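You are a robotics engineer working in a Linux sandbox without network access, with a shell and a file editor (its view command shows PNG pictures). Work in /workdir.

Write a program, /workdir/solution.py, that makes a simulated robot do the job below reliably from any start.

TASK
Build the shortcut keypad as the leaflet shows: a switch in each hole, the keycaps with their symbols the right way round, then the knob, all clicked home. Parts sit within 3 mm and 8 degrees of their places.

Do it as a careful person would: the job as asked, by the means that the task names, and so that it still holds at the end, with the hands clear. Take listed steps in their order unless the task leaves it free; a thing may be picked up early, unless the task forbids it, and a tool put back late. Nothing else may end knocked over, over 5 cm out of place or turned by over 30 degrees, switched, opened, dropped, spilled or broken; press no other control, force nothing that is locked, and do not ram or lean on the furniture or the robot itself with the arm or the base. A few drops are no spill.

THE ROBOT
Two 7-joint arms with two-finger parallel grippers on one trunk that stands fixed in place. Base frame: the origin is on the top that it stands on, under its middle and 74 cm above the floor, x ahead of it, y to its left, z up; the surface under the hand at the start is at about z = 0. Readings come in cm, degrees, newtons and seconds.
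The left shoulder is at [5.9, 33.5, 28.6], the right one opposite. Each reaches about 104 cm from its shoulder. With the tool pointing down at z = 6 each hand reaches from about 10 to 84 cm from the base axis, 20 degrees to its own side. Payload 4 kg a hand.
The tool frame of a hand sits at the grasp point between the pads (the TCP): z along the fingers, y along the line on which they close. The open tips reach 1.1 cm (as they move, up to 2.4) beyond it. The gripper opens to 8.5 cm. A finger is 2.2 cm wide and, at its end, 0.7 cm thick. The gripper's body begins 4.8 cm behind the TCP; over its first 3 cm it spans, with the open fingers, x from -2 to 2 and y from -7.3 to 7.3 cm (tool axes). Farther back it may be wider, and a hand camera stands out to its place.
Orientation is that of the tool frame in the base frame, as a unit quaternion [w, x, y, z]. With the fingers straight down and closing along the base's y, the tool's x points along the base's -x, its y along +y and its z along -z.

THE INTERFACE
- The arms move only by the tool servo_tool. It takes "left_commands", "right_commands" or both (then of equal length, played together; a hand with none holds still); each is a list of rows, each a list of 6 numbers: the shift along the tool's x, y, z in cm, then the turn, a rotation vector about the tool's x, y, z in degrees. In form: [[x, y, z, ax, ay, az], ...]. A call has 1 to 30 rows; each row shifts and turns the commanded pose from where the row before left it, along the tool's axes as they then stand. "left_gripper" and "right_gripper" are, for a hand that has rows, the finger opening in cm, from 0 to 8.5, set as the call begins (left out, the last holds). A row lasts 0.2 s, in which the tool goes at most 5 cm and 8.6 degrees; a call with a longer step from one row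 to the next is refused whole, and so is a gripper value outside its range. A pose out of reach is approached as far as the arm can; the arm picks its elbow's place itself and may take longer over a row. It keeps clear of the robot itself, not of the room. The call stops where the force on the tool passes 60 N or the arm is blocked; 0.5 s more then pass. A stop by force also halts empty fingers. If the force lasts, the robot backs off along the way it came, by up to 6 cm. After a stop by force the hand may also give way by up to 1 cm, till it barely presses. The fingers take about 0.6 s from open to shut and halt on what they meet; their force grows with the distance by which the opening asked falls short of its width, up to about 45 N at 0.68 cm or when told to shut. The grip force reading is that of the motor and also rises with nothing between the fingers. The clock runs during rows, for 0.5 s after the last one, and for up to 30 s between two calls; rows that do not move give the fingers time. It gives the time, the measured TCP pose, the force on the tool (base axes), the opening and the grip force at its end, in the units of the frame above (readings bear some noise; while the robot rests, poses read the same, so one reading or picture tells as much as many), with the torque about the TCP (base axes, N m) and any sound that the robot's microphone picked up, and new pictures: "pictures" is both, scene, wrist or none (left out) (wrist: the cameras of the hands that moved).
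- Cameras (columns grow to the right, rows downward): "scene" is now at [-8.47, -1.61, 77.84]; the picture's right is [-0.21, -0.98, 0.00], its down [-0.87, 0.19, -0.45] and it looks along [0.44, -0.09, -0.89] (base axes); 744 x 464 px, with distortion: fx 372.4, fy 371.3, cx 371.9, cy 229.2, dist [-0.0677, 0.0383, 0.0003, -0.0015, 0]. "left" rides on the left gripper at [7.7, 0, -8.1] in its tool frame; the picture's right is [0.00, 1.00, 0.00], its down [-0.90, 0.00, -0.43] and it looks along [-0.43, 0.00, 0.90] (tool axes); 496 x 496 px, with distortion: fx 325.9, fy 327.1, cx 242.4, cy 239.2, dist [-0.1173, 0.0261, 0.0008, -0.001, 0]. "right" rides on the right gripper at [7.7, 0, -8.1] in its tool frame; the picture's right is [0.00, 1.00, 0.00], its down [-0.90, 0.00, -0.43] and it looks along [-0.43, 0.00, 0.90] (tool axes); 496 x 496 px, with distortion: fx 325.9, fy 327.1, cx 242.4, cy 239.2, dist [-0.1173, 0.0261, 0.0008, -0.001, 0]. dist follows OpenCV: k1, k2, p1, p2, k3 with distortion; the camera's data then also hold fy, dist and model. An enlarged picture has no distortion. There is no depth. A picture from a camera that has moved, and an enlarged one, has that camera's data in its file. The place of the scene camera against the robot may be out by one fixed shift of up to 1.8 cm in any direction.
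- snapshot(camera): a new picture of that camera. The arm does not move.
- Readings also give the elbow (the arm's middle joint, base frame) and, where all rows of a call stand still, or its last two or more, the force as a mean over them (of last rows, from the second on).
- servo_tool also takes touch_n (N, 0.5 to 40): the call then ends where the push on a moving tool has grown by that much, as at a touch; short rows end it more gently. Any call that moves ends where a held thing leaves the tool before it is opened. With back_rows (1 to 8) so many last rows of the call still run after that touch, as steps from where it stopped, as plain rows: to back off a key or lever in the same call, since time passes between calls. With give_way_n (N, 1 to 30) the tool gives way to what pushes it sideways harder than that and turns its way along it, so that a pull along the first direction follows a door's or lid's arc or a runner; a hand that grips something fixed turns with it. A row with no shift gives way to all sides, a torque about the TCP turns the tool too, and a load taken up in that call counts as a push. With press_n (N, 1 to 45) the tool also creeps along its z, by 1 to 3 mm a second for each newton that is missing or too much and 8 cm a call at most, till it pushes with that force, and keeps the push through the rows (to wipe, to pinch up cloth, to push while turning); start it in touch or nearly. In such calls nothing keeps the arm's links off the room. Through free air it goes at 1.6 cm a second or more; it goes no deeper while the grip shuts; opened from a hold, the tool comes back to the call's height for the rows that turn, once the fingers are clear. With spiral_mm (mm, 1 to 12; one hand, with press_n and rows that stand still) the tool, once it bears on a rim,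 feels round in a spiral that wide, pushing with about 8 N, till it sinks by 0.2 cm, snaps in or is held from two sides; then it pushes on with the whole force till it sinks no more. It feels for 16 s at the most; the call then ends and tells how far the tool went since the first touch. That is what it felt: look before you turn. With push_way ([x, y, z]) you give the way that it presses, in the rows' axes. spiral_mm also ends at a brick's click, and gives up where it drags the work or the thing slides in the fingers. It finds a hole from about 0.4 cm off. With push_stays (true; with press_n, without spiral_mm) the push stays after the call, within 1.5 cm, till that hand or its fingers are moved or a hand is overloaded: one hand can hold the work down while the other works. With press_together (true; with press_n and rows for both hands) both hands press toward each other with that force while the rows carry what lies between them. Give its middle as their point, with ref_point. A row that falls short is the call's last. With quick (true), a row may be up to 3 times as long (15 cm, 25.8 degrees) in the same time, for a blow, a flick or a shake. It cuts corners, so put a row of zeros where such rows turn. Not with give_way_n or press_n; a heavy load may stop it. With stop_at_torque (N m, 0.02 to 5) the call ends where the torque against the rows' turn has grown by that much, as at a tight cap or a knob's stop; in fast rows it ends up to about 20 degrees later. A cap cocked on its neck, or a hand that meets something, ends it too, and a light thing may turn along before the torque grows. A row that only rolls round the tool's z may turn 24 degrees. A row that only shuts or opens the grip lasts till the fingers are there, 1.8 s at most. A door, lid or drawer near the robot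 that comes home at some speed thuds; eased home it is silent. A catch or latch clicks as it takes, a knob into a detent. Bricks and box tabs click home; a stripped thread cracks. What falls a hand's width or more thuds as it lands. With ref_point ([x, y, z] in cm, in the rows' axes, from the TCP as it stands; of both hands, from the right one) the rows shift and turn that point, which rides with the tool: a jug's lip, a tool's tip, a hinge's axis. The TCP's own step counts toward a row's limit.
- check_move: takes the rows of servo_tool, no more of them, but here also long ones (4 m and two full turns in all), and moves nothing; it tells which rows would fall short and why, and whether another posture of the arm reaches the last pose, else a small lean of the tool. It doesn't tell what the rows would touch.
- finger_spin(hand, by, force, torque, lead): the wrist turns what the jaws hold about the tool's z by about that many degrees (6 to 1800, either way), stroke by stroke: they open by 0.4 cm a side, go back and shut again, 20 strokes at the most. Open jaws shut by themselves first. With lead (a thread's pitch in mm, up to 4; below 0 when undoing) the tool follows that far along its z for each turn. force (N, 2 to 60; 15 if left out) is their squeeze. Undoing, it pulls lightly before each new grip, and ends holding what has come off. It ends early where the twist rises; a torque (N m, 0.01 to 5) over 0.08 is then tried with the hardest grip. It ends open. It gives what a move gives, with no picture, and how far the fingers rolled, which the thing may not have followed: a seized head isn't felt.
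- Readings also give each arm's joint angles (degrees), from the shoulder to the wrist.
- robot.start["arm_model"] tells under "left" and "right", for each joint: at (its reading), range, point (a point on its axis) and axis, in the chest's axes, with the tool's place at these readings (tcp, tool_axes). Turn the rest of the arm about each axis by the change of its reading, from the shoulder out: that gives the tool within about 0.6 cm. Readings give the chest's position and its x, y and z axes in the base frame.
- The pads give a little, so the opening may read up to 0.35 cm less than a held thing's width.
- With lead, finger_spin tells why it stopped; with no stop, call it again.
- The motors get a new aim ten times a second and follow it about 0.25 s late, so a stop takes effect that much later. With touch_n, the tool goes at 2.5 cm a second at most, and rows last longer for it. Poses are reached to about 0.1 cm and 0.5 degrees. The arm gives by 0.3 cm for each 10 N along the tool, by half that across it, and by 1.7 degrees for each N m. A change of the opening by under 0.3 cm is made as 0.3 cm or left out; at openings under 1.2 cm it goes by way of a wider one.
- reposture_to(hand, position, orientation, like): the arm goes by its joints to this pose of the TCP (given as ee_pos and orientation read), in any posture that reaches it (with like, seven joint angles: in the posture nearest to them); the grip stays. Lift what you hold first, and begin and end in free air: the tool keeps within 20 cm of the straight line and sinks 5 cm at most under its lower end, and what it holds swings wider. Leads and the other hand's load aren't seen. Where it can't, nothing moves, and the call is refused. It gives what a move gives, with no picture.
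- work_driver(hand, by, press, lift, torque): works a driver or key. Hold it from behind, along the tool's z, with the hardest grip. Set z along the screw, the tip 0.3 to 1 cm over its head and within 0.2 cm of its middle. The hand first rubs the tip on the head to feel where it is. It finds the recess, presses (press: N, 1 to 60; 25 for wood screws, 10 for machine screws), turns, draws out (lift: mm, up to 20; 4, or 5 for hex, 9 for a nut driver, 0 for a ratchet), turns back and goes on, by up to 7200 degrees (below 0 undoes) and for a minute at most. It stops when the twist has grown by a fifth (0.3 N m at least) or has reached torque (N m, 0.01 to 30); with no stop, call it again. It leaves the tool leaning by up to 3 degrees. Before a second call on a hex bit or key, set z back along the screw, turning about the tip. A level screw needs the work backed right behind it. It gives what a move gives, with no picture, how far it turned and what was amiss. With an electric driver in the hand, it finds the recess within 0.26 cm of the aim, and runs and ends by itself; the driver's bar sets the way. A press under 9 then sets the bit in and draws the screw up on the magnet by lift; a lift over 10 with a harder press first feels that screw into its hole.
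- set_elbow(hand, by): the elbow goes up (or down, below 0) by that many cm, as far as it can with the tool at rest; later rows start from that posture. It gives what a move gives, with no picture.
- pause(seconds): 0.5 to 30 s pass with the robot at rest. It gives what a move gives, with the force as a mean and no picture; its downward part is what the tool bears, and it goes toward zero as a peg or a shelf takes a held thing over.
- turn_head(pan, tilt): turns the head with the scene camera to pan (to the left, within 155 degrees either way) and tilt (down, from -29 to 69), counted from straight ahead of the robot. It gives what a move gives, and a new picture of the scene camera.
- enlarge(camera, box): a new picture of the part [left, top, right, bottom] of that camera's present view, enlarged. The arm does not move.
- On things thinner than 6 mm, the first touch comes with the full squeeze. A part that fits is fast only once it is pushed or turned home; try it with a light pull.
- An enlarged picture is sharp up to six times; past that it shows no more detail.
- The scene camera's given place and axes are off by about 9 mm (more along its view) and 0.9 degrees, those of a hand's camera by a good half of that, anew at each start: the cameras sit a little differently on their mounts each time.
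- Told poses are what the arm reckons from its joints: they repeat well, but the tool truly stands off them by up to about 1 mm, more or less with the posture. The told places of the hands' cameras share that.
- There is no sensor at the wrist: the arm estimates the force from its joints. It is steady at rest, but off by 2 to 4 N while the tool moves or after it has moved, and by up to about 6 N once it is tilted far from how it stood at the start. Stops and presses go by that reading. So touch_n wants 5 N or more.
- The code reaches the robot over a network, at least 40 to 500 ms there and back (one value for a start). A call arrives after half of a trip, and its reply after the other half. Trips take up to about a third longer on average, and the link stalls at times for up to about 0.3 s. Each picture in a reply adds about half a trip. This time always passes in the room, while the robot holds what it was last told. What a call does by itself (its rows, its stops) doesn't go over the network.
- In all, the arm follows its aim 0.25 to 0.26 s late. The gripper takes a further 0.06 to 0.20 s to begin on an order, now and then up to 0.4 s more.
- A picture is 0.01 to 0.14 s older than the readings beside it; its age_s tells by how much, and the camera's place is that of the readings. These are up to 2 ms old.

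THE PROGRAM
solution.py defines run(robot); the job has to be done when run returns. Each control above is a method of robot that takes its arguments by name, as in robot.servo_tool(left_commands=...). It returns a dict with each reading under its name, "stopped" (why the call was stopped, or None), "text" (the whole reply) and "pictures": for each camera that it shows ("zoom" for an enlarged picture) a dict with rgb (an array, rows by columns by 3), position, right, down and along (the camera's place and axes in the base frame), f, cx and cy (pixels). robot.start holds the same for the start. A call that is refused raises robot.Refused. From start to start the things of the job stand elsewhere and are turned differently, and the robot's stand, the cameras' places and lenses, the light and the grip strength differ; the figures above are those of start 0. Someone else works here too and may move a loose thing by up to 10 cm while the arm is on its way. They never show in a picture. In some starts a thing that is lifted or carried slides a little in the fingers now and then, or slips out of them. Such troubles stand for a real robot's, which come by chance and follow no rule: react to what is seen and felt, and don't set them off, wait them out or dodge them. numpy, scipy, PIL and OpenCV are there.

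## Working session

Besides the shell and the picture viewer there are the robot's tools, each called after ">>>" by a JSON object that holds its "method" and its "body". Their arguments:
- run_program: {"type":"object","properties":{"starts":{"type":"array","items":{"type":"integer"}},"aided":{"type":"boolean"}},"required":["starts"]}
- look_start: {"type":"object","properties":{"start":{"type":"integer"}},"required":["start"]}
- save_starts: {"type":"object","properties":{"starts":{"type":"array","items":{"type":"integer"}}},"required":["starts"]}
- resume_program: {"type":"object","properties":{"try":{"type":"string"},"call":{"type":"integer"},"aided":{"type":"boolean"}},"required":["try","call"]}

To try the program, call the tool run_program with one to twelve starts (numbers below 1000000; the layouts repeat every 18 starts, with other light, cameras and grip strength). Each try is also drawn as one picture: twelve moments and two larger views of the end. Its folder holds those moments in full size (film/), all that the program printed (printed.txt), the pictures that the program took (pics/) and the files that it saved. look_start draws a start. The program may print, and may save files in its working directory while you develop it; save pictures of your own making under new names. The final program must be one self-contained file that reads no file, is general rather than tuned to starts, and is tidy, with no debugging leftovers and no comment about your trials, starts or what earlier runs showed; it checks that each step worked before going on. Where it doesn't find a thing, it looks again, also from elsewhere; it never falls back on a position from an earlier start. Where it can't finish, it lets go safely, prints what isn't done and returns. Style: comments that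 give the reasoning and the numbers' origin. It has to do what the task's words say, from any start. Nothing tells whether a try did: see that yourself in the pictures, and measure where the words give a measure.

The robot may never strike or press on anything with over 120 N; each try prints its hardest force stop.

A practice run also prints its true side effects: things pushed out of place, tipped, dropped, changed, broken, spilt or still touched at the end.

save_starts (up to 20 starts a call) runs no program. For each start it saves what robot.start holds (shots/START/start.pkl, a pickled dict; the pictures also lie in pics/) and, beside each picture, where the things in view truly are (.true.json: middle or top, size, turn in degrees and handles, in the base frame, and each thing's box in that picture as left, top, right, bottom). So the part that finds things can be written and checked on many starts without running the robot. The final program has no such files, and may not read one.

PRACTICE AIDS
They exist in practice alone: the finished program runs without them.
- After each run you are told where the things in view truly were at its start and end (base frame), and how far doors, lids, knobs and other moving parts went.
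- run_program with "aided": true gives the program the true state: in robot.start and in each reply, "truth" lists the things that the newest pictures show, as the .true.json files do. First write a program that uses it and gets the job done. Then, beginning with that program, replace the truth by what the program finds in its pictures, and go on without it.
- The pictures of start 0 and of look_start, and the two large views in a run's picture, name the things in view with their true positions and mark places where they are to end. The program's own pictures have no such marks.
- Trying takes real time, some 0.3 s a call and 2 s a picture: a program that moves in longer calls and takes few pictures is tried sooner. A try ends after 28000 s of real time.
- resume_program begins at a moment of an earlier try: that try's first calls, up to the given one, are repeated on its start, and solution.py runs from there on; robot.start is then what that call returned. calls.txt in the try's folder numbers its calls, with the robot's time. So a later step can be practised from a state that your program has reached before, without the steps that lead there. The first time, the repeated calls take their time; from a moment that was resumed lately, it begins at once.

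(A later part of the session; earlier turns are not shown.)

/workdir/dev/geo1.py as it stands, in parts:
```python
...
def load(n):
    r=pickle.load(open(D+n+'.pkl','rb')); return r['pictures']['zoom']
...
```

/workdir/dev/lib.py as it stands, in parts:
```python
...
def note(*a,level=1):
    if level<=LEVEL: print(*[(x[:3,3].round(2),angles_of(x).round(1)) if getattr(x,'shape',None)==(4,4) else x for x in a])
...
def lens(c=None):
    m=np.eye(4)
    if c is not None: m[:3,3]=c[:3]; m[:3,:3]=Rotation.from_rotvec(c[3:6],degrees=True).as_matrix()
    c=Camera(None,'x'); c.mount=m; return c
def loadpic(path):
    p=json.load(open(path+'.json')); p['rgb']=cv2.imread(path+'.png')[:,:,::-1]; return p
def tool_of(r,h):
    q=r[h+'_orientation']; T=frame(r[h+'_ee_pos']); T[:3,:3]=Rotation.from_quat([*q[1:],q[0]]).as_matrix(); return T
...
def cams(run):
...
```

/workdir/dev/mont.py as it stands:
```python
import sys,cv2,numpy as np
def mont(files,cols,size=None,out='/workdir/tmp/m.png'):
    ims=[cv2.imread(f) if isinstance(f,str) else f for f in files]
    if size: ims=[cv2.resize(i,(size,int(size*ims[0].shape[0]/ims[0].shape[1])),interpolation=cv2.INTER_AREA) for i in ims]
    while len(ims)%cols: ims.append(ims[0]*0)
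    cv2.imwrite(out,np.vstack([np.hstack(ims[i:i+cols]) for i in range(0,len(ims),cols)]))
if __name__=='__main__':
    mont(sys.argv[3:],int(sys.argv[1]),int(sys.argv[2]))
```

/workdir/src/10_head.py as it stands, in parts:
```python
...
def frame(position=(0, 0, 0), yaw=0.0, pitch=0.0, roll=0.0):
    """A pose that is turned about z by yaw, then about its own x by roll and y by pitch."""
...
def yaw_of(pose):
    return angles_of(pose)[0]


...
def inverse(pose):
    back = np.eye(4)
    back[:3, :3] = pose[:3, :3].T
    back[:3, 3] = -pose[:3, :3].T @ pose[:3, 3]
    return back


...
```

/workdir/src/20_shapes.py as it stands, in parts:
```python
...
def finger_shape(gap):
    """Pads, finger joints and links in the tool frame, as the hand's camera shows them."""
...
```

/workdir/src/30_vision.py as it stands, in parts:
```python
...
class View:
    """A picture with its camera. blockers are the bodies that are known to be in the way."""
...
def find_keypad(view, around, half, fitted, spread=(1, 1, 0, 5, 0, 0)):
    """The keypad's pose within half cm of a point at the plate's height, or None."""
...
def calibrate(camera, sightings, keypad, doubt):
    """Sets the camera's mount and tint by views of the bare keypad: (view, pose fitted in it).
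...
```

```bash
cd /workdir && grep -v '~' runs/010_start0/log.txt | grep -v find_keypad | cut -c1-200 | awk 'NR<=75'
```

```text
   20  leaflet [ 50.7  16.8 258.4] [0.72, 0.72, 0.72, 0.72, 0.53, 0.53, 0.28, 0.28]
   53  calibrate left 5 [ 0.575 -0.072 -0.658  1.039 -0.515  0.379 -0.569  0.199 -1.066] rms px 0.36 [1.01 1.01 0.98] 0.04
   53  keypad (23.81 0.92 1.60 | 92.3 -0.0 0.0)
   73     elbow 6.2 1.4 [ 0.08 -0.01 -0.01  0.16 -0.11  0.4 ]
   85  calibrate right 5 [ 0.165  0.3   -0.182 -0.405  0.557  0.308 -0.27  -0.292  0.647] rms px 0.22 [0.92 1.04 1.04] 0.05
   85  keypad (23.70 0.81 1.60 | 93.7 -0.0 0.0)
   92  calibrate scene 1 [-0.234 -0.078  1.52   0.155  0.571 -0.521 -0.     0.     0.005] rms px 0.18 [0.99 1.02 0.99] 0.0
   94  leaflet [ 49.1  15.6 258.3] [0.76, 0.76, 0.76, 0.76, 0.54, 0.54, 0.29, 0.28]
   94  === step 0 switch
  112  survey [('swi', [28, 36], 0.86, 0), ('swi', [30, 18], 0.84, 0), ('swi', [41, 22], 0.87, 0), ('yel', [33, -10], 0.89, 0), ('kno', [41, 3], 0.94, 0), ('bla', [32, 0], 0.94, 0), ('blu', [37, 1], 0
  113  plan left switch (39.40 14.50 -0.00 | -4.4 -0.0 0.0) grip (39.40 14.50 3.01 | 85.6 180.0 0.0) to (22.32 -4.09 4.11 | 93.7 180.0 0.0) home 4
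  116    seen [('swi', [36.5, 8.8], 0.88), ('swi', [41.4, 22.2], 0.87), ('swi', [39.6, 14.5], 0.88), ('swi', [30.5, 18.7], 0.89)] [(0.68, 1.0, [0.95])]
  117  plan left switch (39.59 14.48 -0.00 | -5.0 0.0 -0.0) grip (39.59 14.48 3.01 | 85.0 180.0 0.0) to (22.32 -4.09 4.11 | 93.7 180.0 0.0) home 4
  123    gripped (39.57 14.42 2.99 | 85.1 -180.0 0.2) 1.44 44.8 [0.1, 0.6, 1.5]
  127    held [-0.187 -0.005  3.053] [-91.1  -0.2  -0.2] moved [-0.13  0.02  0.06] 0.7 1.44
  127    keypad fit (23.91 0.88 1.60 | 92.3 0.0 0.0) 0.77 0.87
  133    hover [-0.01  0.    0.66] [-0.1  0.2 -0.1]
  136    touch [-0.01  0.    0.36] [-0.1  0.2 -0.1] [-1.6, 1.1, 0.1]
  138    held [-0.227  0.021  3.061] [-91.2  -0.4  -0. ] moved [-0.04  0.03  0.01] 0.69 1.44
  139    keypad fit (23.91 0.91 1.59 | 92.3 0.0 0.0) 0.76 0.83
  147    hover [0.09 0.08 0.78] [0.1 0.1 0. ]
  151    touch [0.03 0.07 0.07] [0.1 0.1 0. ] [-1.3, -0.9, 1.9]
  154    pressed True [-0.01  0.11 -0.05] [-1.0, -0.2, 1.1] 1.44
  157    keypad fit (23.91 0.82 1.59 | 92.4 0.0 0.0) 0.77 0.84
  157    home? switch [ 0.01 -0.01 -0.  ] 0.2 (1.0, 1.0, [0.94])
  157  === step 1 switch
  158  plan left switch (36.45 8.83 -0.00 | 79.3 0.0 0.0) grip (36.45 8.83 3.01 | 79.3 180.0 0.0) to (22.31 -1.65 4.10 | 92.4 -180.0 0.0) home 7
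  160    seen [('kno', [40.9, 2.6], 0.92), ('bla', [32.3, -0.4], 0.82), ('blu', [36.8, 0.7], 0.83), ('swi', [36.5, 8.8], 0.86)] [(0.66, 0.95, [0.96])]
  161  plan left switch (36.54 8.75 0.00 | 79.5 0.0 -0.0) grip (36.54 8.75 3.01 | 79.5 180.0 0.0) to (22.31 -1.65 4.10 | 92.4 -180.0 0.0) home 6
  166    gripped (36.55 8.74 3.03 | 79.8 179.8 0.0) 1.44 45.2 [-0.5, 0.1, 1.6]
  170    held [-0.086  0.051  3.015] [-1.6  1.1  0.6] moved [-0.08  0.04 -0.01] 0.72 1.44
  171    keypad fit (23.88 0.90 1.61 | 92.4 0.0 -0.0) 0.8 0.84
  173    hover [-0.01  0.01  0.68] [-0.1 -0.2 -0.1]
  177    touch [-0.04  0.    0.1 ] [-0.1 -0.2 -0.1] [0.3, -0.4, 1.2]
  180    pressed True [-0.07  0.03 -0.  ] [-0.8, -1.4, 1.6] 1.44
  183    keypad fit (23.83 0.86 1.60 | 92.3 0.0 -0.0) 0.79 0.83
  183    home? switch [ 0.   -0.02 -0.  ] 0.1 (1.0, 0.97, [0.93])
  183  === step 2 switch
  184  plan left switch (30.50 18.68 0.00 | 3.4 -0.0 0.0) grip (30.50 18.68 3.01 | 93.4 180.0 0.0) to (22.13 0.79 4.11 | 92.3 -180.0 -0.0) home 12
  186    seen [('swi', [24.5, 13.4], 0.89), ('swi', [30.4, 18.5], 0.81), ('swi', [24.7, 22.4], 0.87), ('swi', [41.3, 22.1], 0.87)] [(0.62, 0.85, [0.96])]
  187  plan left switch (30.41 18.51 0.00 | 4.4 -0.0 0.0) grip (30.41 18.51 3.01 | 94.4 180.0 0.0) to (22.13 0.79 4.11 | 92.3 -180.0 -0.0) home 13
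  191    gripped (30.40 18.53 3.00 | 94.5 179.8 -0.2) 1.44 45.1 [-0.2, -0.6, 1.0]
  195    held [-0.108  0.044  3.048] [-90.9  -0.1  -0.4] moved [-0.13  0.04  0.05] 0.7 1.44
  196    keypad fit (23.77 0.87 1.64 | 92.3 0.0 -0.0) 0.92 0.85
  198    hover [-0.03  0.    0.75] [-0.2  0.  -0.1]
  201    touch [ 0.   -0.02  0.4 ] [-0.2  0.  -0.1] [0.8, 0.5, 1.9]
  203    held [-0.126  0.013  3.088] [-91.   -0.1  -0.4] moved [-0.02 -0.03  0.04] 0.67 1.44
  203    keypad fit (23.77 0.91 1.63 | 92.3 0.0 -0.0) 0.92 0.83
  211    hover [0.02 0.07 0.7 ] [0.5 0.1 0. ]
  214    touch [0.01 0.07 0.03] [0.3 0.1 0. ] [-0.3, 1.2, 1.7]
  218    pressed True [-0.    0.12 -0.09] [-1.0, 1.0, 1.3] 1.44
  222    keypad fit (23.79 0.85 1.62 | 92.3 0.0 -0.0) 0.98 0.84
  222    home? switch [ 0.04 -0.02  0.  ] 0.3 (1.0, 1.0, [0.94])
  222  === step 3 switch
  223  plan left switch (41.28 22.07 0.00 | 70.0 -0.0 -0.0) grip (41.28 22.07 3.01 | 70.0 180.0 0.0) to (21.99 3.18 4.13 | 92.3 -180.0 -0.0) home 11
  226    seen [('swi', [41.2, 22.3], 0.86)] [(0.69, 0.95, [0.96])]
  226  plan left switch (41.23 22.31 0.00 | 69.5 -0.0 0.0) grip (41.23 22.31 3.01 | 69.5 180.0 0.0) to (21.99 3.18 4.13 | 92.3 -180.0 -0.0) home 11
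  231    gripped (41.25 22.29 3.06 | 69.4 179.7 -0.2) 1.41 44.5 [-0.2, 0.6, 1.7]
  236    held [-0.14   0.031  3.09 ] [-1.1  0.4 -0. ] moved [-0.15 -0.01  0.03] 0.75 1.41
  236    keypad fit (23.71 0.89 1.62 | 92.2 0.0 -0.0) 0.97 0.85
  241    hover [-0.01 -0.02  0.7 ] [-0.3  0.1 -0.4]
  243    touch [0.05 0.04 0.36] [-0.3  0.1 -0.4] [1.3, 1.8, -0.5]
  245    held [-0.16   0.002  3.08 ] [-1.2  0.2 -0.2] moved [-0.02 -0.03 -0.01] 0.72 1.41
  246    keypad fit (23.73 0.93 1.65 | 92.2 0.0 -0.0) 0.94 0.82
  253    hover [-0.    0.03  0.68] [-0.1 -0.3  0.1]
  257    touch [0.05 0.08 0.04] [-0.  -0.2  0.1] [-2.8, -0.6, 0.8]
  261    pressed True [ 0.01  0.09 -0.06] [-0.8, 0.2, 1.0] 1.41
  263    keypad fit (23.72 0.87 1.61 | 92.2 0.0 -0.0) 1.0 0.83
  263    home? switch [ 0.01 -0.01 -0.  ] -0.3 (1.0, 0.97, [0.93])
  263  === step 4 switch
  264  plan left switch (24.45 13.39 0.00 | 47.5 -0.0 0.0) grip (24.45 13.39 3.01 | 137.5 180.0 0.0) to (21.84 5.60 4.12 | 92.2 -180.0 -0.0) home 57
  266    seen [('swi', [24.6, 13.3], 0.85)] [(0.71, 0.87, [0.95])]
  266  plan left switch (24.59 13.27 -0.00 | 47.8 0.0 0.0) grip (24.59 13.27 3.01 | 137.8 180.0 0.0) to (21.84 5.60 4.12 | 92.2 -180.0 -0.0) home 53
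  272    gripped (24.60 13.27 3.00 | 138.1 179.7 -0.2) 1.44 44.5 [-2.2, 0.3, 2.0]
  276    held [0.022 0.029 2.985] [-91.    0.3  -5.9] moved [ 0.01  0.01 -0.02] 0.46 1.44
```

```bash
cd /workdir && grep -n -E 'STOP|TROUBLE|=== |END' runs/010_start0/log.txt | cut -c1-260; echo; grep -E 'STOP|TROUBLE|=== |END' runs/010_start1/log.txt | cut -c1-160 | head -40
```

```text
41:   94  === step 0 switch
80:  157  === step 1 switch
103:  183  === step 2 switch
137:  222  === step 3 switch
173:  263  === step 4 switch
209:  309  === step 5 switch
247:  355     STOP stopped in row 1 (right hand): the force on the tool passed its limit at 597 N (the readings are from after the stop); the commanded pose is now the measured one (10.46 12.45 8.61 | -121.2 178.9 3.3)
249:  355  TROUBLE Trouble('the fingers did not get the switch')
268:  381     STOP stopped in row 2 (right hand): the force on the tool passed its limit at 66 N (the readings are from after the stop); the commanded pose is now the measured one (25.73 -3.77 5.50 | -86.6 -179.7 -0.2)
269:  381  TROUBLE Trouble('the right arm was stopped: stopped in row 2 (right hand): the force on the tool passed its limit at 66 N (the readings are from after the stop); the commanded pose is now the measured one')
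289:  414     STOP stopped in row 2 (right hand): the force on the tool passed its limit at 60 N (the readings are from after the stop); the commanded pose is now the measured one (25.69 -3.64 5.53 | -86.8 -179.9 0.2)
290:  414  TROUBLE Trouble('the right arm was stopped: stopped in row 2 (right hand): the force on the tool passed its limit at 60 N (the readings are from after the stop); the commanded pose is now the measured one')
311:  448     STOP stopped in row 2 (right hand): the force on the tool passed its limit at 74 N (the readings are from after the stop); the commanded pose is now the measured one (25.68 -3.57 5.47 | -86.7 -179.4 0.1)
312:  448  TROUBLE Trouble('the right arm was stopped: stopped in row 2 (right hand): the force on the tool passed its limit at 74 N (the readings are from after the stop); the commanded pose is now the measured one')
329:  475  TROUBLE Trouble('the switch is not to be made out in the fingers')
351:  509     STOP stopped in row 2 (right hand): the force on the tool passed its limit at 71 N (the readings are from after the stop); the commanded pose is now the measured one (25.74 -3.70 5.47 | -86.7 -179.5 -0.1)
352:  509  TROUBLE Trouble('the right arm was stopped: stopped in row 2 (right hand): the force on the tool passed its limit at 71 N (the readings are from after the stop); the commanded pose is now the measured one')
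376:  548     STOP stopped in row 2 (right hand): the force on the tool passed its limit at 67 N (the readings are from after the stop); the commanded pose is now the measured one (25.68 -3.80 5.51 | -86.4 -178.9 0.8)
377:  548  TROUBLE Trouble('the right arm was stopped: stopped in row 2 (right hand): the force on the tool passed its limit at 67 N (the readings are from after the stop); the commanded pose is now the measured one')
381:  564  END cpu 40.191821369

   92  === step 0 switch
  151  === step 1 switch
  177  === step 2 switch
  202  === step 3 switch
  231  === step 4 switch
  259  === step 5 switch
  290  === step 6 switch
  316  === step 7 switch
  350  === step 8 switch
  404  TROUBLE Trouble('the switch is not to be made out in the fingers')
  615  TROUBLE Trouble('the switch is not to be found')
  790  TROUBLE Trouble('the switch is not to be found')
  961  TROUBLE Trouble('the switch is not to be found')
 1140  TROUBLE Trouble('the switch is not to be found')
 1321  TROUBLE Trouble('the switch is not to be found')
 1503  TROUBLE Trouble('the switch is not to be found')
 1503  END cpu 431.959331424
```

```bash
cd /workdir && sed -n '190,270p' runs/010_start0/log.txt | cut -c1-210; grep -n '' runs/010_start0/calls.txt | sed -n '1,3p' | cut -c1-200
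```

```text
  282~    settle [ 0.02 -0.04 -0.02] [ 0.   0.2 -0.2]
  283~    settle [-0.1   0.06  0.  ] [ 0.  -0.3  0.3]
  285~    settle [ 0.04 -0.    0.03] [ 0.1  0.1 -0.2]
  286~    settle [ 0.04 -0.    0.03] [ 0.   0.2 -0.2]
  287    hover [-0.05 -0.02  0.72] [ 0.  -0.5  0.3]
  290~    sink 7 4.53 [1.1, 0.2, 0.8] None stopped in row 7 (left hand): the force on the tool changed by as much
  290    touch [-0.09  0.09  0.35] [ 0.  -0.5  0.3] [1.1, 0.2, 0.8]
  292    held [-0.129  0.048  3.077] [-91.2   0.2  -0.5] moved [0.03 0.03 0.05] 0.72 1.44
  293    keypad fit (23.67 0.89 1.63 | 92.3 0.0 0.0) 0.97 0.79
  294~    settle [ 0.01 -0.02  0.33] [0.  0.1 0. ]
  295~    settle [-0.    0.    0.01] [-0. -0.  0.]
  295    hover [-0.    0.    0.71] [-0. -0.  0.]
  298~    sink 7 4.51 [0.6, -0.9, -0.1] None stopped in row 7 (left hand): the force on the tool changed by as much
  298    touch [-0.02  0.02  0.3 ] [ 0.  -0.1  0. ] [0.6, -0.9, -0.1]
  300~    sink 20 4.49 [-1.4, 1.2, 1.5] None stopped in row 8 (left hand): the force on the tool changed by as much
  306~    sink 30 4.11 [0.0, 1.0, 2.7] snap stopped in row 16 (left hand): the force on the tool changed by as muc
  306    pressed True [-0.03  0.07 -0.1 ] [0.0, 1.0, 2.7] 1.44
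  309    keypad fit (23.67 0.79 1.67 | 92.3 0.0 -0.0) 0.99 0.8
  309    home? switch [ 0.04 -0.02  0.  ] -0.2 (1.0, 0.94, [0.93])
  309  === step 5 switch
  310~   travel left (45.00 43.00 38.00 | 180.0 180.0 0.0) 1 [35.8, 24.9, -31.3, 125.9, 22.7, 34.9, 2.9]
  312  plan right switch (7.15 14.50 0.00 | 57.4 -0.0 -0.0) grip (7.15 14.50 3.01 | -122.6 180.0 0.0) to (25.57 -3.93 4.18 | -87.7 180.0 0.0) home 17
  312~   travel right (7.15 14.50 9.01 | -122.6 180.0 0.0) 1 [7.1, 12.5, 28.4, 79.9, -6.1, 89.0, 20.8]
  316    seen [('swi', [7.2, 14.6], 0.82), ('swi', [11.1, 14.9], 0.81)] [(0.53, 0.98, [0.94])]
  317  plan right switch (7.21 14.56 0.00 | 55.7 0.0 -0.0) grip (7.21 14.56 3.01 | -124.3 180.0 0.0) to (25.57 -3.93 4.18 | -87.7 180.0 0.0) home 18
  317~   travel right (7.21 14.56 7.41 | -124.3 180.0 0.0) 1 [78.5, 38.4, -15.4, 97.3, 13.1, 46.1, -42.4]
  318~    settle [-0.   -0.05  0.08] [ 0.1  0.1 -0.3]
  319~    sink 10 3.57 [0.6, 1.7, 1.4] None None
  319~    settle [ 0.07 -0.06  0.56] [ 0.1  0.1 -0.3]
  320~    settle [-0.03 -0.02 -0.02] [0.1 0.1 0.3]
  322    gripped (7.18 14.54 3.01 | -124.6 -179.9 -0.1) 1.44 44.9 [0.6, 1.8, 0.8]
  323~   travel right (25.57 -3.93 7.48 | -87.7 180.0 0.0) 1 [79.2, 39.7, -14.2, 98.3, 13.0, 43.6, -44.3]
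  326    held [ 0.075 -0.092  3.06 ] [-179.9    0.5    0.1] moved [ 0.05 -0.11  0.05] 0.61 1.44
  327    held, wide [ 0.074 -0.092  3.061] [-179.9    0.5    0.1] 0.61
  329    keypad fit (23.64 0.81 1.63 | 93.7 -0.0 0.0) 0.93 0.8
  330~    settle [-0.01  0.09  0.34] [-0.   0.2 -0. ]
  332~    settle [ 0.01 -0.03 -0.06] [ 0.1 -0.3  0.1]
  333~    settle [0.01 0.05 0.01] [-0.   0.2  0.1]
  334~    settle [ 0.03 -0.1  -0.01] [-0.3 -0.1  0.1]
  335~    settle [ 0.01  0.05 -0.03] [-0.2 -0.1  0.1]
  336~    settle [-0.01  0.02  0.04] [0.2 0.  0.1]
  336    hover [-0.01  0.02  0.74] [0.2 0.  0.1]
  340~    sink 7 4.22 [0.3, 0.9, 0.9] None stopped in row 11 (right hand): the force on the tool changed by as mu
  340    touch [-0.02 -0.02  0.03] [0.2 0.  0.1] [0.3, 0.9, 0.9]
  343~    sink 20 4.09 [-0.7, 1.4, 0.3] snap stopped in row 9 (right hand): the force on the tool changed by as muc
  343    pressed True [-0.   -0.04 -0.1 ] [-0.7, 1.4, 0.3] 1.44
  346    keypad fit (23.61 0.85 1.60 | 93.6 -0.0 0.0) 1.0 0.66
  347  find_keypad [0.66, 0.27, 0.26, 0.15] (23.61 0.85 1.60 | 93.6 -0.0 0.0)
  348  plan right switch (11.11 14.93 0.00 | 57.3 -0.0 -0.0) grip (11.11 14.93 3.01 | -122.7 180.0 0.0) to (25.65 -3.88 4.14 | -86.3 -180.0 -0.0) home 18
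  348~   travel right (11.11 14.93 9.01 | -122.7 180.0 0.0) 1 [32.8, 27.6, -29.9, 120.6, 22.0, 36.8, 15.8]
  350    seen [('swi', [11.1, 14.9], 0.82)] [(0.53, 0.98, [0.94])]
  350  plan right switch (11.11 14.95 0.00 | 57.7 0.0 -0.0) grip (11.11 14.95 3.01 | -122.3 180.0 0.0) to (25.65 -3.88 4.14 | -86.3 -180.0 -0.0) home 18
  351~   travel right (11.11 14.95 7.41 | -122.3 180.0 0.0) 1 [73.4, 38.8, -16.5, 96.5, 14.1, 46.6, -38.6]
  351~    settle [ 0.08 -0.04  0.02] [0.2 0.1 0.1]
  353~    sink 10 3.5 [1.7, 1.2, 0.5] None None
  353~    settle [ 0.1  -0.08  0.49] [0.1 0.1 0.1]
  354~    settle [-0.01  0.03  0.08] [ 0.1  0.1 -0.4]
  355     STOP stopped in row 1 (right hand): the force on the tool passed its limit at 597 N (the readings are from after the stop); the commanded pose is now the measured one (10.46 12.45 8.61 | -121.2 178.9 
  355    gripped (10.46 12.45 8.61 | -121.2 178.9 3.3) 0.0 35.0 [0.1, 0.9, -5.0]
  355  TROUBLE Trouble('the fingers did not get the switch')
  358  plan right switch (24.70 22.41 -0.00 | 49.2 0.0 0.0) grip (24.70 22.41 3.01 | -130.8 180.0 0.0) to (25.65 -3.88 4.14 | -86.3 -180.0 -0.0) home 22
  358~   travel right (24.70 22.41 9.01 | -130.8 180.0 0.0) 1 [74.9, 32.7, -16.5, 94.8, 13.2, 56.7, -37.9]
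  360    seen [('swi', [24.5, 22.3], 0.88)] [(0.7, 0.98, [0.95])]
  361  plan right switch (24.47 22.26 0.00 | 50.1 0.0 0.0) grip (24.47 22.26 3.01 | -129.9 180.0 0.0) to (25.65 -3.88 4.14 | -86.3 -180.0 -0.0) home 22
  361~   travel right (24.47 22.26 7.41 | -129.9 180.0 0.0) 1 [64.7, 50.0, -13.1, 71.8, 11.6, 59.8, -30.0]
  362~    settle [ 0.06 -0.05  0.01] [ 0.2  0.2 -0.1]
  363~    sink 10 3.58 [0.7, 0.4, 1.5] None None
  363~    settle [-0.05 -0.03  0.57] [ 0.2  0.2 -0.1]
  364~    settle [ 0.03  0.01 -0.02] [-0.1 -0.2 -0.1]
  366    gripped (24.50 22.26 2.99 | -129.8 180.0 0.1) 1.44 44.2 [-0.1, 2.1, 0.3]
  367~   travel right (25.65 -3.88 7.44 | -86.3 -180.0 -0.0) 1 [64.7, 50.7, -13.0, 73.3, 11.9, 57.4, -29.4]
  370    held [ 0.013 -0.113  3.076] [-179.7    0.1    0. ] moved [ 0.03 -0.09  0.09] 0.6 1.44
  371    held, wide [ 0.014 -0.113  3.074] [-179.7    0.1   -0. ] 0.6
  373    keypad fit (23.61 0.83 1.61 | 93.6 -0.0 0.0) 0.93 0.71
  374     move missed by [-0.02  0.04  0.41 -0.09 -0.12  0.2 ]
  375     move missed by [-0.01  0.05  0.41 -0.   -0.28  0.03]
  377~    settle [-0.01  0.03  0.69] [ 0.   0.3 -0.2]
  379     move missed by [-0.01  0.05  0.66  0.16  0.36  0.22]
  381     STOP stopped in row 2 (right hand): the force on the tool passed its limit at 66 N (the readings are from after the stop); the commanded pose is now the measured one (25.73 -3.77 5.50 | -86.6 -179.7 -
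  381  TROUBLE Trouble('the right arm was stopped: stopped in row 2 (right hand): the force on the tool passed its limit at 66 N (the readings are from after the stop); the commanded pose is now the measured on
  383~   travel right (36.65 8.74 7.48 | -86.6 -179.8 0.0) 1 [37.0, 31.3, -25.2, 122.2, 24.9, 31.2, 12.8]
1:1 1.4 s servo_tool
2:2 6.9 s servo_tool
3:3 8.3 s servo_tool
```

```bash
cd /workdir && grep -E 'held|hover|touch |pressed|home\?' runs/010_start1/log.txt | cut -c1-150; grep -E 'calibrate|keypad \(' runs/010_start1/log.txt
```

```text
  119    held [-0.079  0.072  3.044] [-179.7    0.2   -0.3] moved [-0.09  0.07  0.04] 0.77 1.44
  128    hover [0.02 0.01 0.64] [ 0.2 -0.4 -0.3]
  130    touch [0.04 0.01 0.37] [ 0.2 -0.4 -0.3] [0.5, 0.2, 1.8]
  132    held [-0.09   0.035  3.022] [-179.8    0.3   -0. ] moved [-0.01 -0.04 -0.02] 0.76 1.44
  135    hover [0.01 0.01 0.67] [0.1 0.1 0.2]
  137    touch [0.03 0.03 0.4 ] [-0.   0.1  0.2] [-0.1, 0.0, 1.6]
  138    held [-0.089  0.046  3.01 ] [-179.8    0.4   -0.1] moved [ 0.    0.01 -0.01] 0.79 1.44
  141    hover [-0.02 -0.01  0.76] [0.  0.1 0.2]
  145    touch [-0.06  0.02  0.07] [0.  0.1 0.2] [-0.1, -0.4, 1.5]
  148    pressed True [-0.08  0.01 -0.03] [-0.2, -0.9, 1.3] 1.44
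  151    home? switch [ 0.    0.01 -0.  ] -0.5 (1.0, 1.0, [0.96])
  162    held [-0.053  0.053  3.076] [-179.8    0.2    0.3] moved [-0.01 -0.01  0.03] 0.79 1.4
  167    hover [ 0.02 -0.01  0.69] [ 0.2 -0.   0. ]
  170    touch [-0.03 -0.02  0.08] [-0.3 -0.   0. ] [0.1, 0.6, 1.3]
  174    pressed True [-0.05 -0.01 -0.04] [-0.1, -0.1, 1.0] 1.4
  177    home? switch [ 0.01  0.   -0.  ] -0.3 (1.0, 1.0, [0.96])
  189    held [-0.106  0.09   3.068] [-89.9   0.3   0.3] moved [-0.09  0.1   0.07] 0.79 1.44
  192    hover [0.01 0.   0.68] [-0.2  0.1  0. ]
  196    touch [-0.04 -0.01  0.03] [-0.2  0.1  0. ] [-0.3, -1.1, 1.3]
  200    pressed True [-0.02 -0.05 -0.1 ] [-0.4, -1.3, 1.0] 1.44
  202    home? switch [ 0.    0.01 -0.  ] -0.2 (1.0, 1.0, [0.95])
  215    held [-0.035  0.034  2.996] [-89.7  -0.2   0.6] moved [-0.02  0.    0.03] 0.77 1.44
  221    hover [-0.02 -0.    0.72] [ 0.  -0.3 -0.2]
  225    touch [-0.02 -0.    0.09] [ 0.  -0.3 -0.2] [0.1, 0.5, 2.1]
  229    pressed True [-0.04  0.03 -0.03] [-0.3, -0.1, 1.7] 1.44
  231    home? switch [ 0.  0. -0.] -0.2 (1.0, 1.0, [0.95])
  244    held [-0.029  0.043  3.074] [-179.9    0.7    0.3] moved [-0.05  0.03  0.02] 0.73 1.4
  248    hover [-0.03  0.01  0.69] [-0.3  0.  -0.2]
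  251    touch [-0.05 -0.01  0.08] [-0.3  0.  -0.2] [-1.3, -0.6, 2.1]
  256    pressed True [-0.05 -0.04 -0.05] [-1.1, -1.3, 2.0] 1.4
  259    home? switch [ 0.01  0.   -0.  ] -0.1 (1.0, 0.97, [0.96])
  270    held [-0.018  0.048  3.057] [-89.8   0.2   0.4] moved [-0.03  0.1   0.03] 0.8 1.4
  279    hover [0.01 0.01 0.7 ] [-0.1 -0.1 -0.1]
  282    touch [-0.02  0.03  0.07] [-0.1 -0.1 -0.1] [0.9, 0.7, 1.9]
  286    pressed True [-0.04 -0.   -0.04] [0.2, 0.2, 2.1] 1.4
  290    home? switch [ 0.01  0.01 -0.  ] -0.2 (1.0, 1.0, [0.96])
  302    held [0.017 0.045 3.012] [-89.9   0.1  -0.1] moved [-0.05  0.06  0.01] 0.76 1.4
  305    hover [-0.02 -0.01  0.71] [ 0.3 -0.1 -0.1]
  309    touch [-0.02  0.02  0.11] [ 0.3 -0.1 -0.1] [0.6, -0.4, 2.4]
  313    pressed True [-0.05 -0.01  0.  ] [0.2, -0.8, 2.5] 1.4
  316    home? switch [ 0.    0.01 -0.  ] -0.2 (1.0, 0.97, [0.95])
  331    held [-0.118  0.121  3.062] [-89.9   0.1   0.7] moved [-0.15  0.14  0.04] 0.67 1.44
  339    hover [ 0.06 -0.04  0.75] [-0.  -0.2  0.1]
  343    touch [ 0.01 -0.02  0.07] [-0.  -0.2  0.1] [1.8, 0.2, 1.7]
  347    pressed True [-0.02 -0.02 -0.06] [0.8, 0.8, 0.8] 1.4
  350    home? switch [ 0.01 -0.   -0.  ] -0.1 (1.0, 1.0, [0.96])
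  403    held [ 0.377 -0.108  2.531] [-178.5    3.8   -2.3] moved [ 0.41 -0.02 -0.55] 0.29 1.4
  404    held, wide [0.401 0.071 2.492] [-173.3    4.6  -10. ] 0.29
  428    held [0.115 0.141 2.786] [-177.4    2.3   -3.2] moved [ 0.1   0.18 -0.23] 0.47 1.44
  429    held, wide [0.005 0.112 2.971] [-179.5    1.2    0.1] 0.59
  434    hover [-0.02  0.    0.76] [-0.1  0.2  0.2]
  437    touch [-0.04 -0.02  0.14] [-0.1  0.2  0. ] [2.0, 0.9, 1.9]
  443    pressed True [-0.05 -0.01 -0.01] [1.7, 1.6, 1.3] 1.44
  446    home? switch [0. 0. 0.] -0.0 (1.0, 0.0, [0.22])
   52  calibrate left 5 [-0.486 -0.077  0.577 -0.054  0.177 -0.152  0.068  0.443 -0.048] rms px 1.15 [1.01 1.   0.99] 0.05
   52  keypad (43.43 -5.37 1.60 | -2.5 -0.0 0.0)
   84  calibrate right 5 [ 0.255 -0.243  0.748  0.034  0.058 -0.24   0.007 -0.389 -0.001] rms px 1.04 [1.03 0.99 0.98] 0.05
   84  keypad (43.61 -5.27 1.60 | -2.6 -0.0 0.0)
   89  calibrate scene 1 [-0.072  0.711 -0.03   0.299 -0.792 -1.138  0.    -0.    -0.001] rms px 0.18 [1.01 1.   0.99] 0.0
```

```bash
cd /workdir && ls runs/010_start0/pics/*.png | xargs -n1 basename | tr '\n' ' ' | cut -c1-1200; echo; ls runs/010_start1/pics/*.png | xargs -n1 basename | sed -n '55,85p' | tr '\n' ' '; echo; sed -n '255,300p' runs/010_start0/calls.txt | tr '\n' ';' | cut -c1-1300; ls runs/010_start0/film
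```

```text
000_left.png 000_right.png 000_scene.png 007_scene.png 011_left.png 021_left.png 025_left.png 028_left.png 032_left.png 035_left.png 041_right.png 051_right.png 056_right.png 059_right.png 063_right.png 066_right.png 070_scene.png 071_zoom.png 072_scene.png 073_zoom.png 074_zoom.png 075_zoom.png 076_zoom.png 077_zoom.png 078_zoom.png 080_zoom.png 081_zoom.png 082_zoom.png 087_left.png 099_zoom.png 100_left.png 110_zoom.png 111_left.png 125_left.png 129_left.png 140_zoom.png 141_left.png 149_left.png 154_left.png 165_zoom.png 166_left.png 171_zoom.png 172_left.png 186_left.png 190_left.png 201_zoom.png 202_left.png 210_zoom.png 211_left.png 224_left.png 228_left.png 239_zoom.png 240_left.png 251_zoom.png 252_left.png 261_left.png 267_right.png 278_zoom.png 279_right.png 291_right.png 295_right.png 305_right.png 309_right.png 319_zoom.png 320_right.png 335_right.png 339_right.png 350_zoom.png 351_right.png 365_right.png 369_right.png 379_zoom.png 380_right.png 395_right.png 399_right.png 410_zoom.png 419_right.png 423_right.png 434_zoom.png 435_right.png 450_right.png 455_right.png 466_zoom.png 467_right.png 483_right.png 

251_right.png 264_right.png 269_right.png 279_zoom.png 280_right.png 289_right.png 295_left.png 306_zoom.png 307_left.png 320_left.png 323_scene.png 324_zoom.png 325_zoom.png 326_zoom.png 327_zoom.png 328_zoom.png 329_zoom.png 330_zoom.png 331_zoom.png 332_zoom.png 338_left.png 348_zoom.png 358_left.png 362_left.png 372_zoom.png 373_left.png 382_left.png 385_scene.png 386_zoom.png 387_zoom.png 388_zoom.png 
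255 305.7 s servo_tool;256 307.0 s servo_tool;257 307.1 s snapshot;258 308.2 s check_move;259 308.3 s check_move;260 310.5 s servo_tool;261 310.6 s snapshot;262 310.9 s check_move;263 311.1 s check_move;264 312.1 s servo_tool;265 314.5 s servo_tool;266 315.6 s servo_tool;267 316.7 s servo_tool;268 318.4 s servo_tool;269 319.6 s servo_tool;270 319.7 s snapshot;271 320.0 s check_move;272 320.1 s check_move;273 322.1 s servo_tool;274 322.2 s snapshot;275 322.6 s check_move;276 322.7 s check_move;277 323.7 s servo_tool;278 326.2 s servo_tool;279 327.2 s servo_tool;280 328.6 s servo_tool;281 329.7 s servo_tool;282 329.8 s check_move;283 331.9 s servo_tool;284 332.0 s enlarge;285 333.4 s snapshot;286 334.5 s servo_tool;287 335.6 s servo_tool;288 336.6 s servo_tool;289 337.6 s servo_tool;290 338.6 s servo_tool;291 339.7 s servo_tool;292 339.8 s check_move;293 339.9 s check_move;294 341.6 s servo_tool;295 343.8 s servo_tool;296 348.1 s servo_tool;297 349.5 s servo_tool;298 350.7 s servo_tool;299 350.9 s snapshot;300 351.2 s check_move;
00_0s.png
01_24s.png
02_55s.png
03_80s.png
04_99s.png
05_125s.png
06_164s.png
07_206s.png
08_256s.png
09_318s.png
10_418s.png
11_495s.png
```

```bash
cd /workdir && python dev/mont.py 3 440 runs/010_start0/pics/{295_right,305_right,291_right}.png runs/010_start1/pics/{348_zoom,372_zoom,382_left}.png
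```

```text
(no output)
```

View /workdir/tmp/m.png

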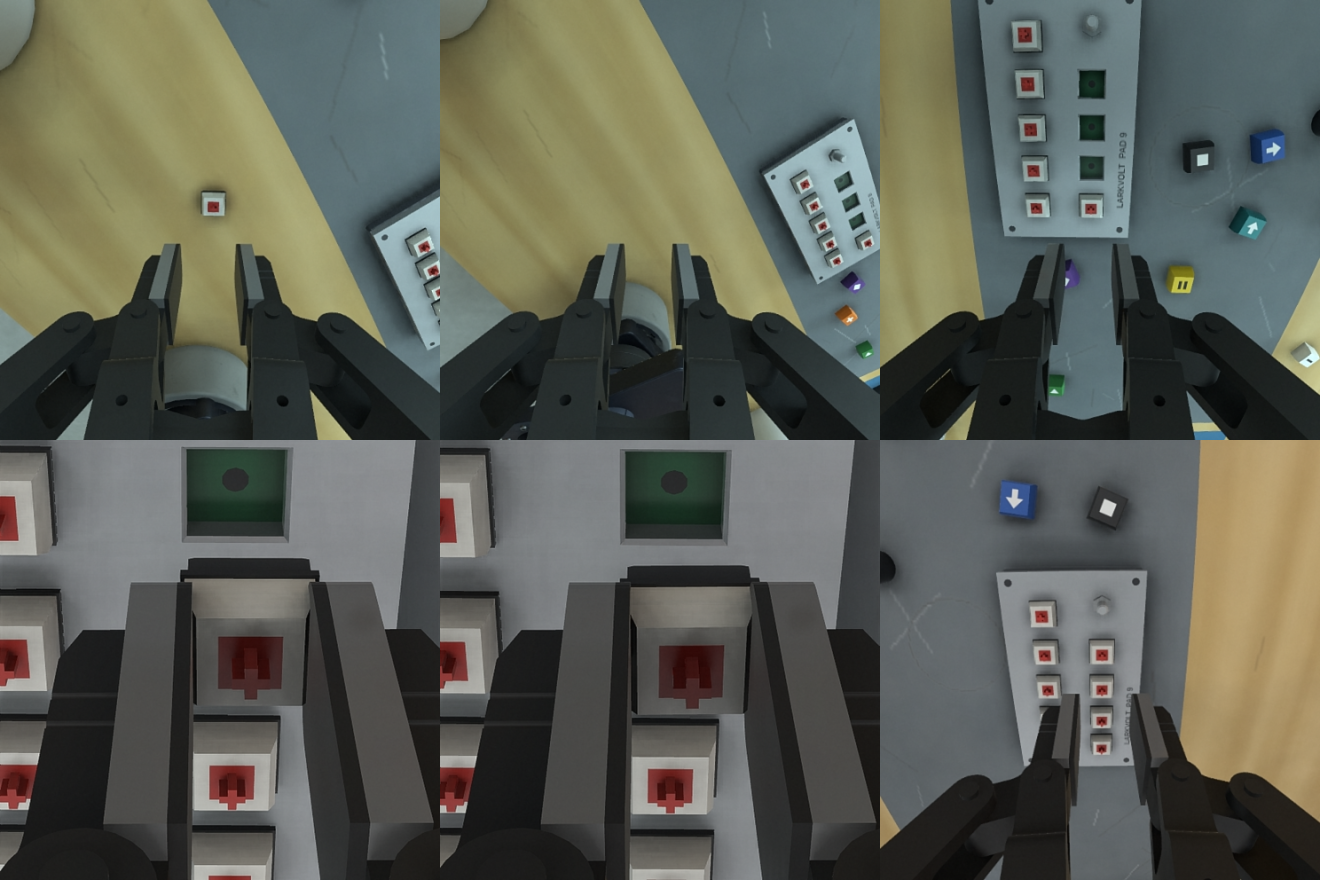

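```bash
cd /workdir && awk '$4=="snapshot"||$4=="enlarge"||$4=="turn_head"{n++; printf "%s:%s ", n, $1}' runs/010_start0/calls.txt | cut -c1-900; echo; ls runs/010_start0/pics/*.png | xargs -n1 basename | tail -n +4 | grep -n 295; sed -n '259,272p' runs/010_start0/calls.txt; tail -1 runs/010_start0/calls.txt; grep -B3 -A1 'home? switch \[0. 0. 0.\]' runs/010_start1/log.txt | cut -c1-200
cat > dev/t6.py <<'E'
exec(open('dev/lib.py').read())
def tool_from(v,run,h):
    st=int(run.split('start')[1])
    p0=loadpic(run+f'/pics/000_{h}'); s=pickle.load(open(f'shots/{st%18}/start.pkl','rb'))
    return v.told@inverse(View(s['pictures'][h],lens()).told)@tool_of(s,h)
if __name__=='__main__':
  for run,h,ids in (('runs/010_start0','left',(21,25,28,32,35)),('runs/009_start0','left',None),('runs/010_start1','left',None)):
    C=cams(run); cam=lens(); cam.zero=C[h].zero; S=[]
    for f in sorted(glob.glob(run+f'/pics/*_{h}.png'))[2:7]:
        v=View(loadpic(f[:-4]),cam); v.blockers=[(finger_shape(0),tool_from(v,run,h))]
        p=find_keypad(v,C['K'][:3,3],2,[],(1,1,1,5,1,1)); S.append((v,p))
    note(calibrate(cam,S,frame((*S[0][1][:2,3],1.6),yaw_of(S[0][1])),(2,2,5)))
E
python dev/t6.py
```

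```text
1:5 2:8 3:16 4:19 5:22 6:25 7:28 8:33 9:41 10:45 11:48 12:51 13:54 14:57 15:58 16:59 17:60 18:61 19:62 20:63 21:64 22:65 23:66 24:67 25:68 26:72 27:83 28:84 29:92 30:93 31:105 32:109 33:119 34:120 35:127 36:131 37:141 38:142 39:147 40:148 41:160 42:164 43:174 44:175 45:182 46:183 47:195 48:199 49:209 50:210 51:220 52:221 53:229 54:235 55:245 56:246 57:257 58:261 59:270 60:274 61:284 62:285 63:299 64:303 65:313 66:314 67:327 68:331 69:341 70:342 71:356 72:360 73:370 74:379 75:383 76:393 77:394 78:409 79:413 80:424 81:425 82:440 

58:295_right.png
259 308.3 s check_move
260 310.5 s servo_tool
261 310.6 s snapshot
262 310.9 s check_move
263 311.1 s check_move
264 312.1 s servo_tool
265 314.5 s servo_tool
266 315.6 s servo_tool
267 316.7 s servo_tool
268 318.4 s servo_tool
269 319.6 s servo_tool
270 319.7 s snapshot
271 320.0 s check_move
272 320.1 s check_move
440 495.2 s snapshot
  443    pressed True [-0.05 -0.01 -0.01] [1.7, 1.6, 1.3] 1.44
  445    keypad fit (43.42 -5.46 1.64 | -2.5 0.0 0.0) 0.88 0.61
  446  find_keypad [0.75, 0.61, 0.23, 0.16] (43.41 -5.45 1.60 | 177.4 -0.0 -0.0)
  446    home? switch [0. 0. 0.] -0.0 (1.0, 0.0, [0.22])
  447~   travel left (45.00 43.00 38.00 | 180.0 180.0 0.0) 1 [36.7, 46.3, -16.4, 78.0, 15.1, 56.9, -53.5]
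find_keypad [0.97, 0.87, 0.29, 0.23] (array([23.95,  1.51,  1.1 ]), array([93.5,  0.2,  0.1]))
find_keypad [0.87, 0.82, 0.66, 0.55] (array([23.31,  1.25,  1.22]), array([93.6,  0.4, -0.5]))
find_keypad [0.92, 0.86, 0.68, 0.65] (array([23.52,  1.4 ,  1.13]), array([93.5,  0.1, -0.1]))
find_keypad [0.9, 0.83, 0.44, 0.41] (array([24.35,  1.41,  0.93]), array([93.5,  0.2, -0.7]))
find_keypad [0.97, 0.88, 0.5, 0.45] (array([24.43,  0.88,  1.06]), array([93.6, -0.1,  0. ]))
calibrate x 5 [ 0.564 -0.074 -0.661  0.992 -0.492  0.369 -0.583  0.175 -1.062] rms px 0.36 [1.01 1.01 0.98] 0.04
(array([23.81,  0.91,  1.6 ]), array([92.4, -0. ,  0. ]))
find_keypad [0.97, 0.87, 0.69, 0.63] (array([23.93,  1.49,  1.1 ]), array([93.5,  0.2,  0.1]))
find_keypad [0.9, 0.84, 0.69, 0.6] (array([23.28,  1.12,  1.11]), array([93.5,  0. , -0. ]))
find_keypad [0.96, 0.88, 0.73, 0.69] (array([23.57,  1.42,  1.1 ]), array([93.5,  0. , -0. ]))
find_keypad [0.97, 0.88, 0.68, 0.66] (array([24.29,  1.23,  1.12]), array([93.5,  0.4,  0.1]))
find_keypad [0.96, 0.87, 0.44, 0.39] (array([24.44,  0.86,  1.09]), array([93.5, -0.1, -0.1]))
calibrate x 5 [ 0.378 -0.282 -0.636  0.112  0.021 -0.283 -0.587  0.134 -0.078] rms px 0.31 [1.01 1.01 0.98] 0.04
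(array([23.83,  0.9 ,  1.6 ]), array([93.4, -0. ,  0. ]))
find_keypad [0.96, 0.91, 0.56, 0.54] (array([43.27, -5.87,  2.16]), array([-2.6, -0.2,  0.2]))
find_keypad [0.97, 0.89, 0.33, 0.26] (array([43.84, -5.61,  2.09]), array([-2.6,  0.1, -1. ]))
find_keypad [0.96, 0.91, 0.43, 0.41] (array([43.66, -5.8 ,  2.2 ]), array([-2.7,  0.2,  0.4]))
find_keypad [0.94, 0.87, 0.68, 0.63] (array([43.03, -5.64,  2.18]), array([-2.6, -0.2, -0.1]))
find_keypad [0.82, 0.68, 0.54, 0.52] (array([42.84, -5.18,  1.73]), array([-2.6, -0.2,  3.6]))
calibrate x 5 [-0.486 -0.041  0.602  0.123  0.213 -0.042  0.129  0.483 -0.052] rms px 0.7 [1.01 1.   0.99] 0.05
(array([43.42, -5.39,  1.6 ]), array([-2.6, -0. ,  0. ]))
```

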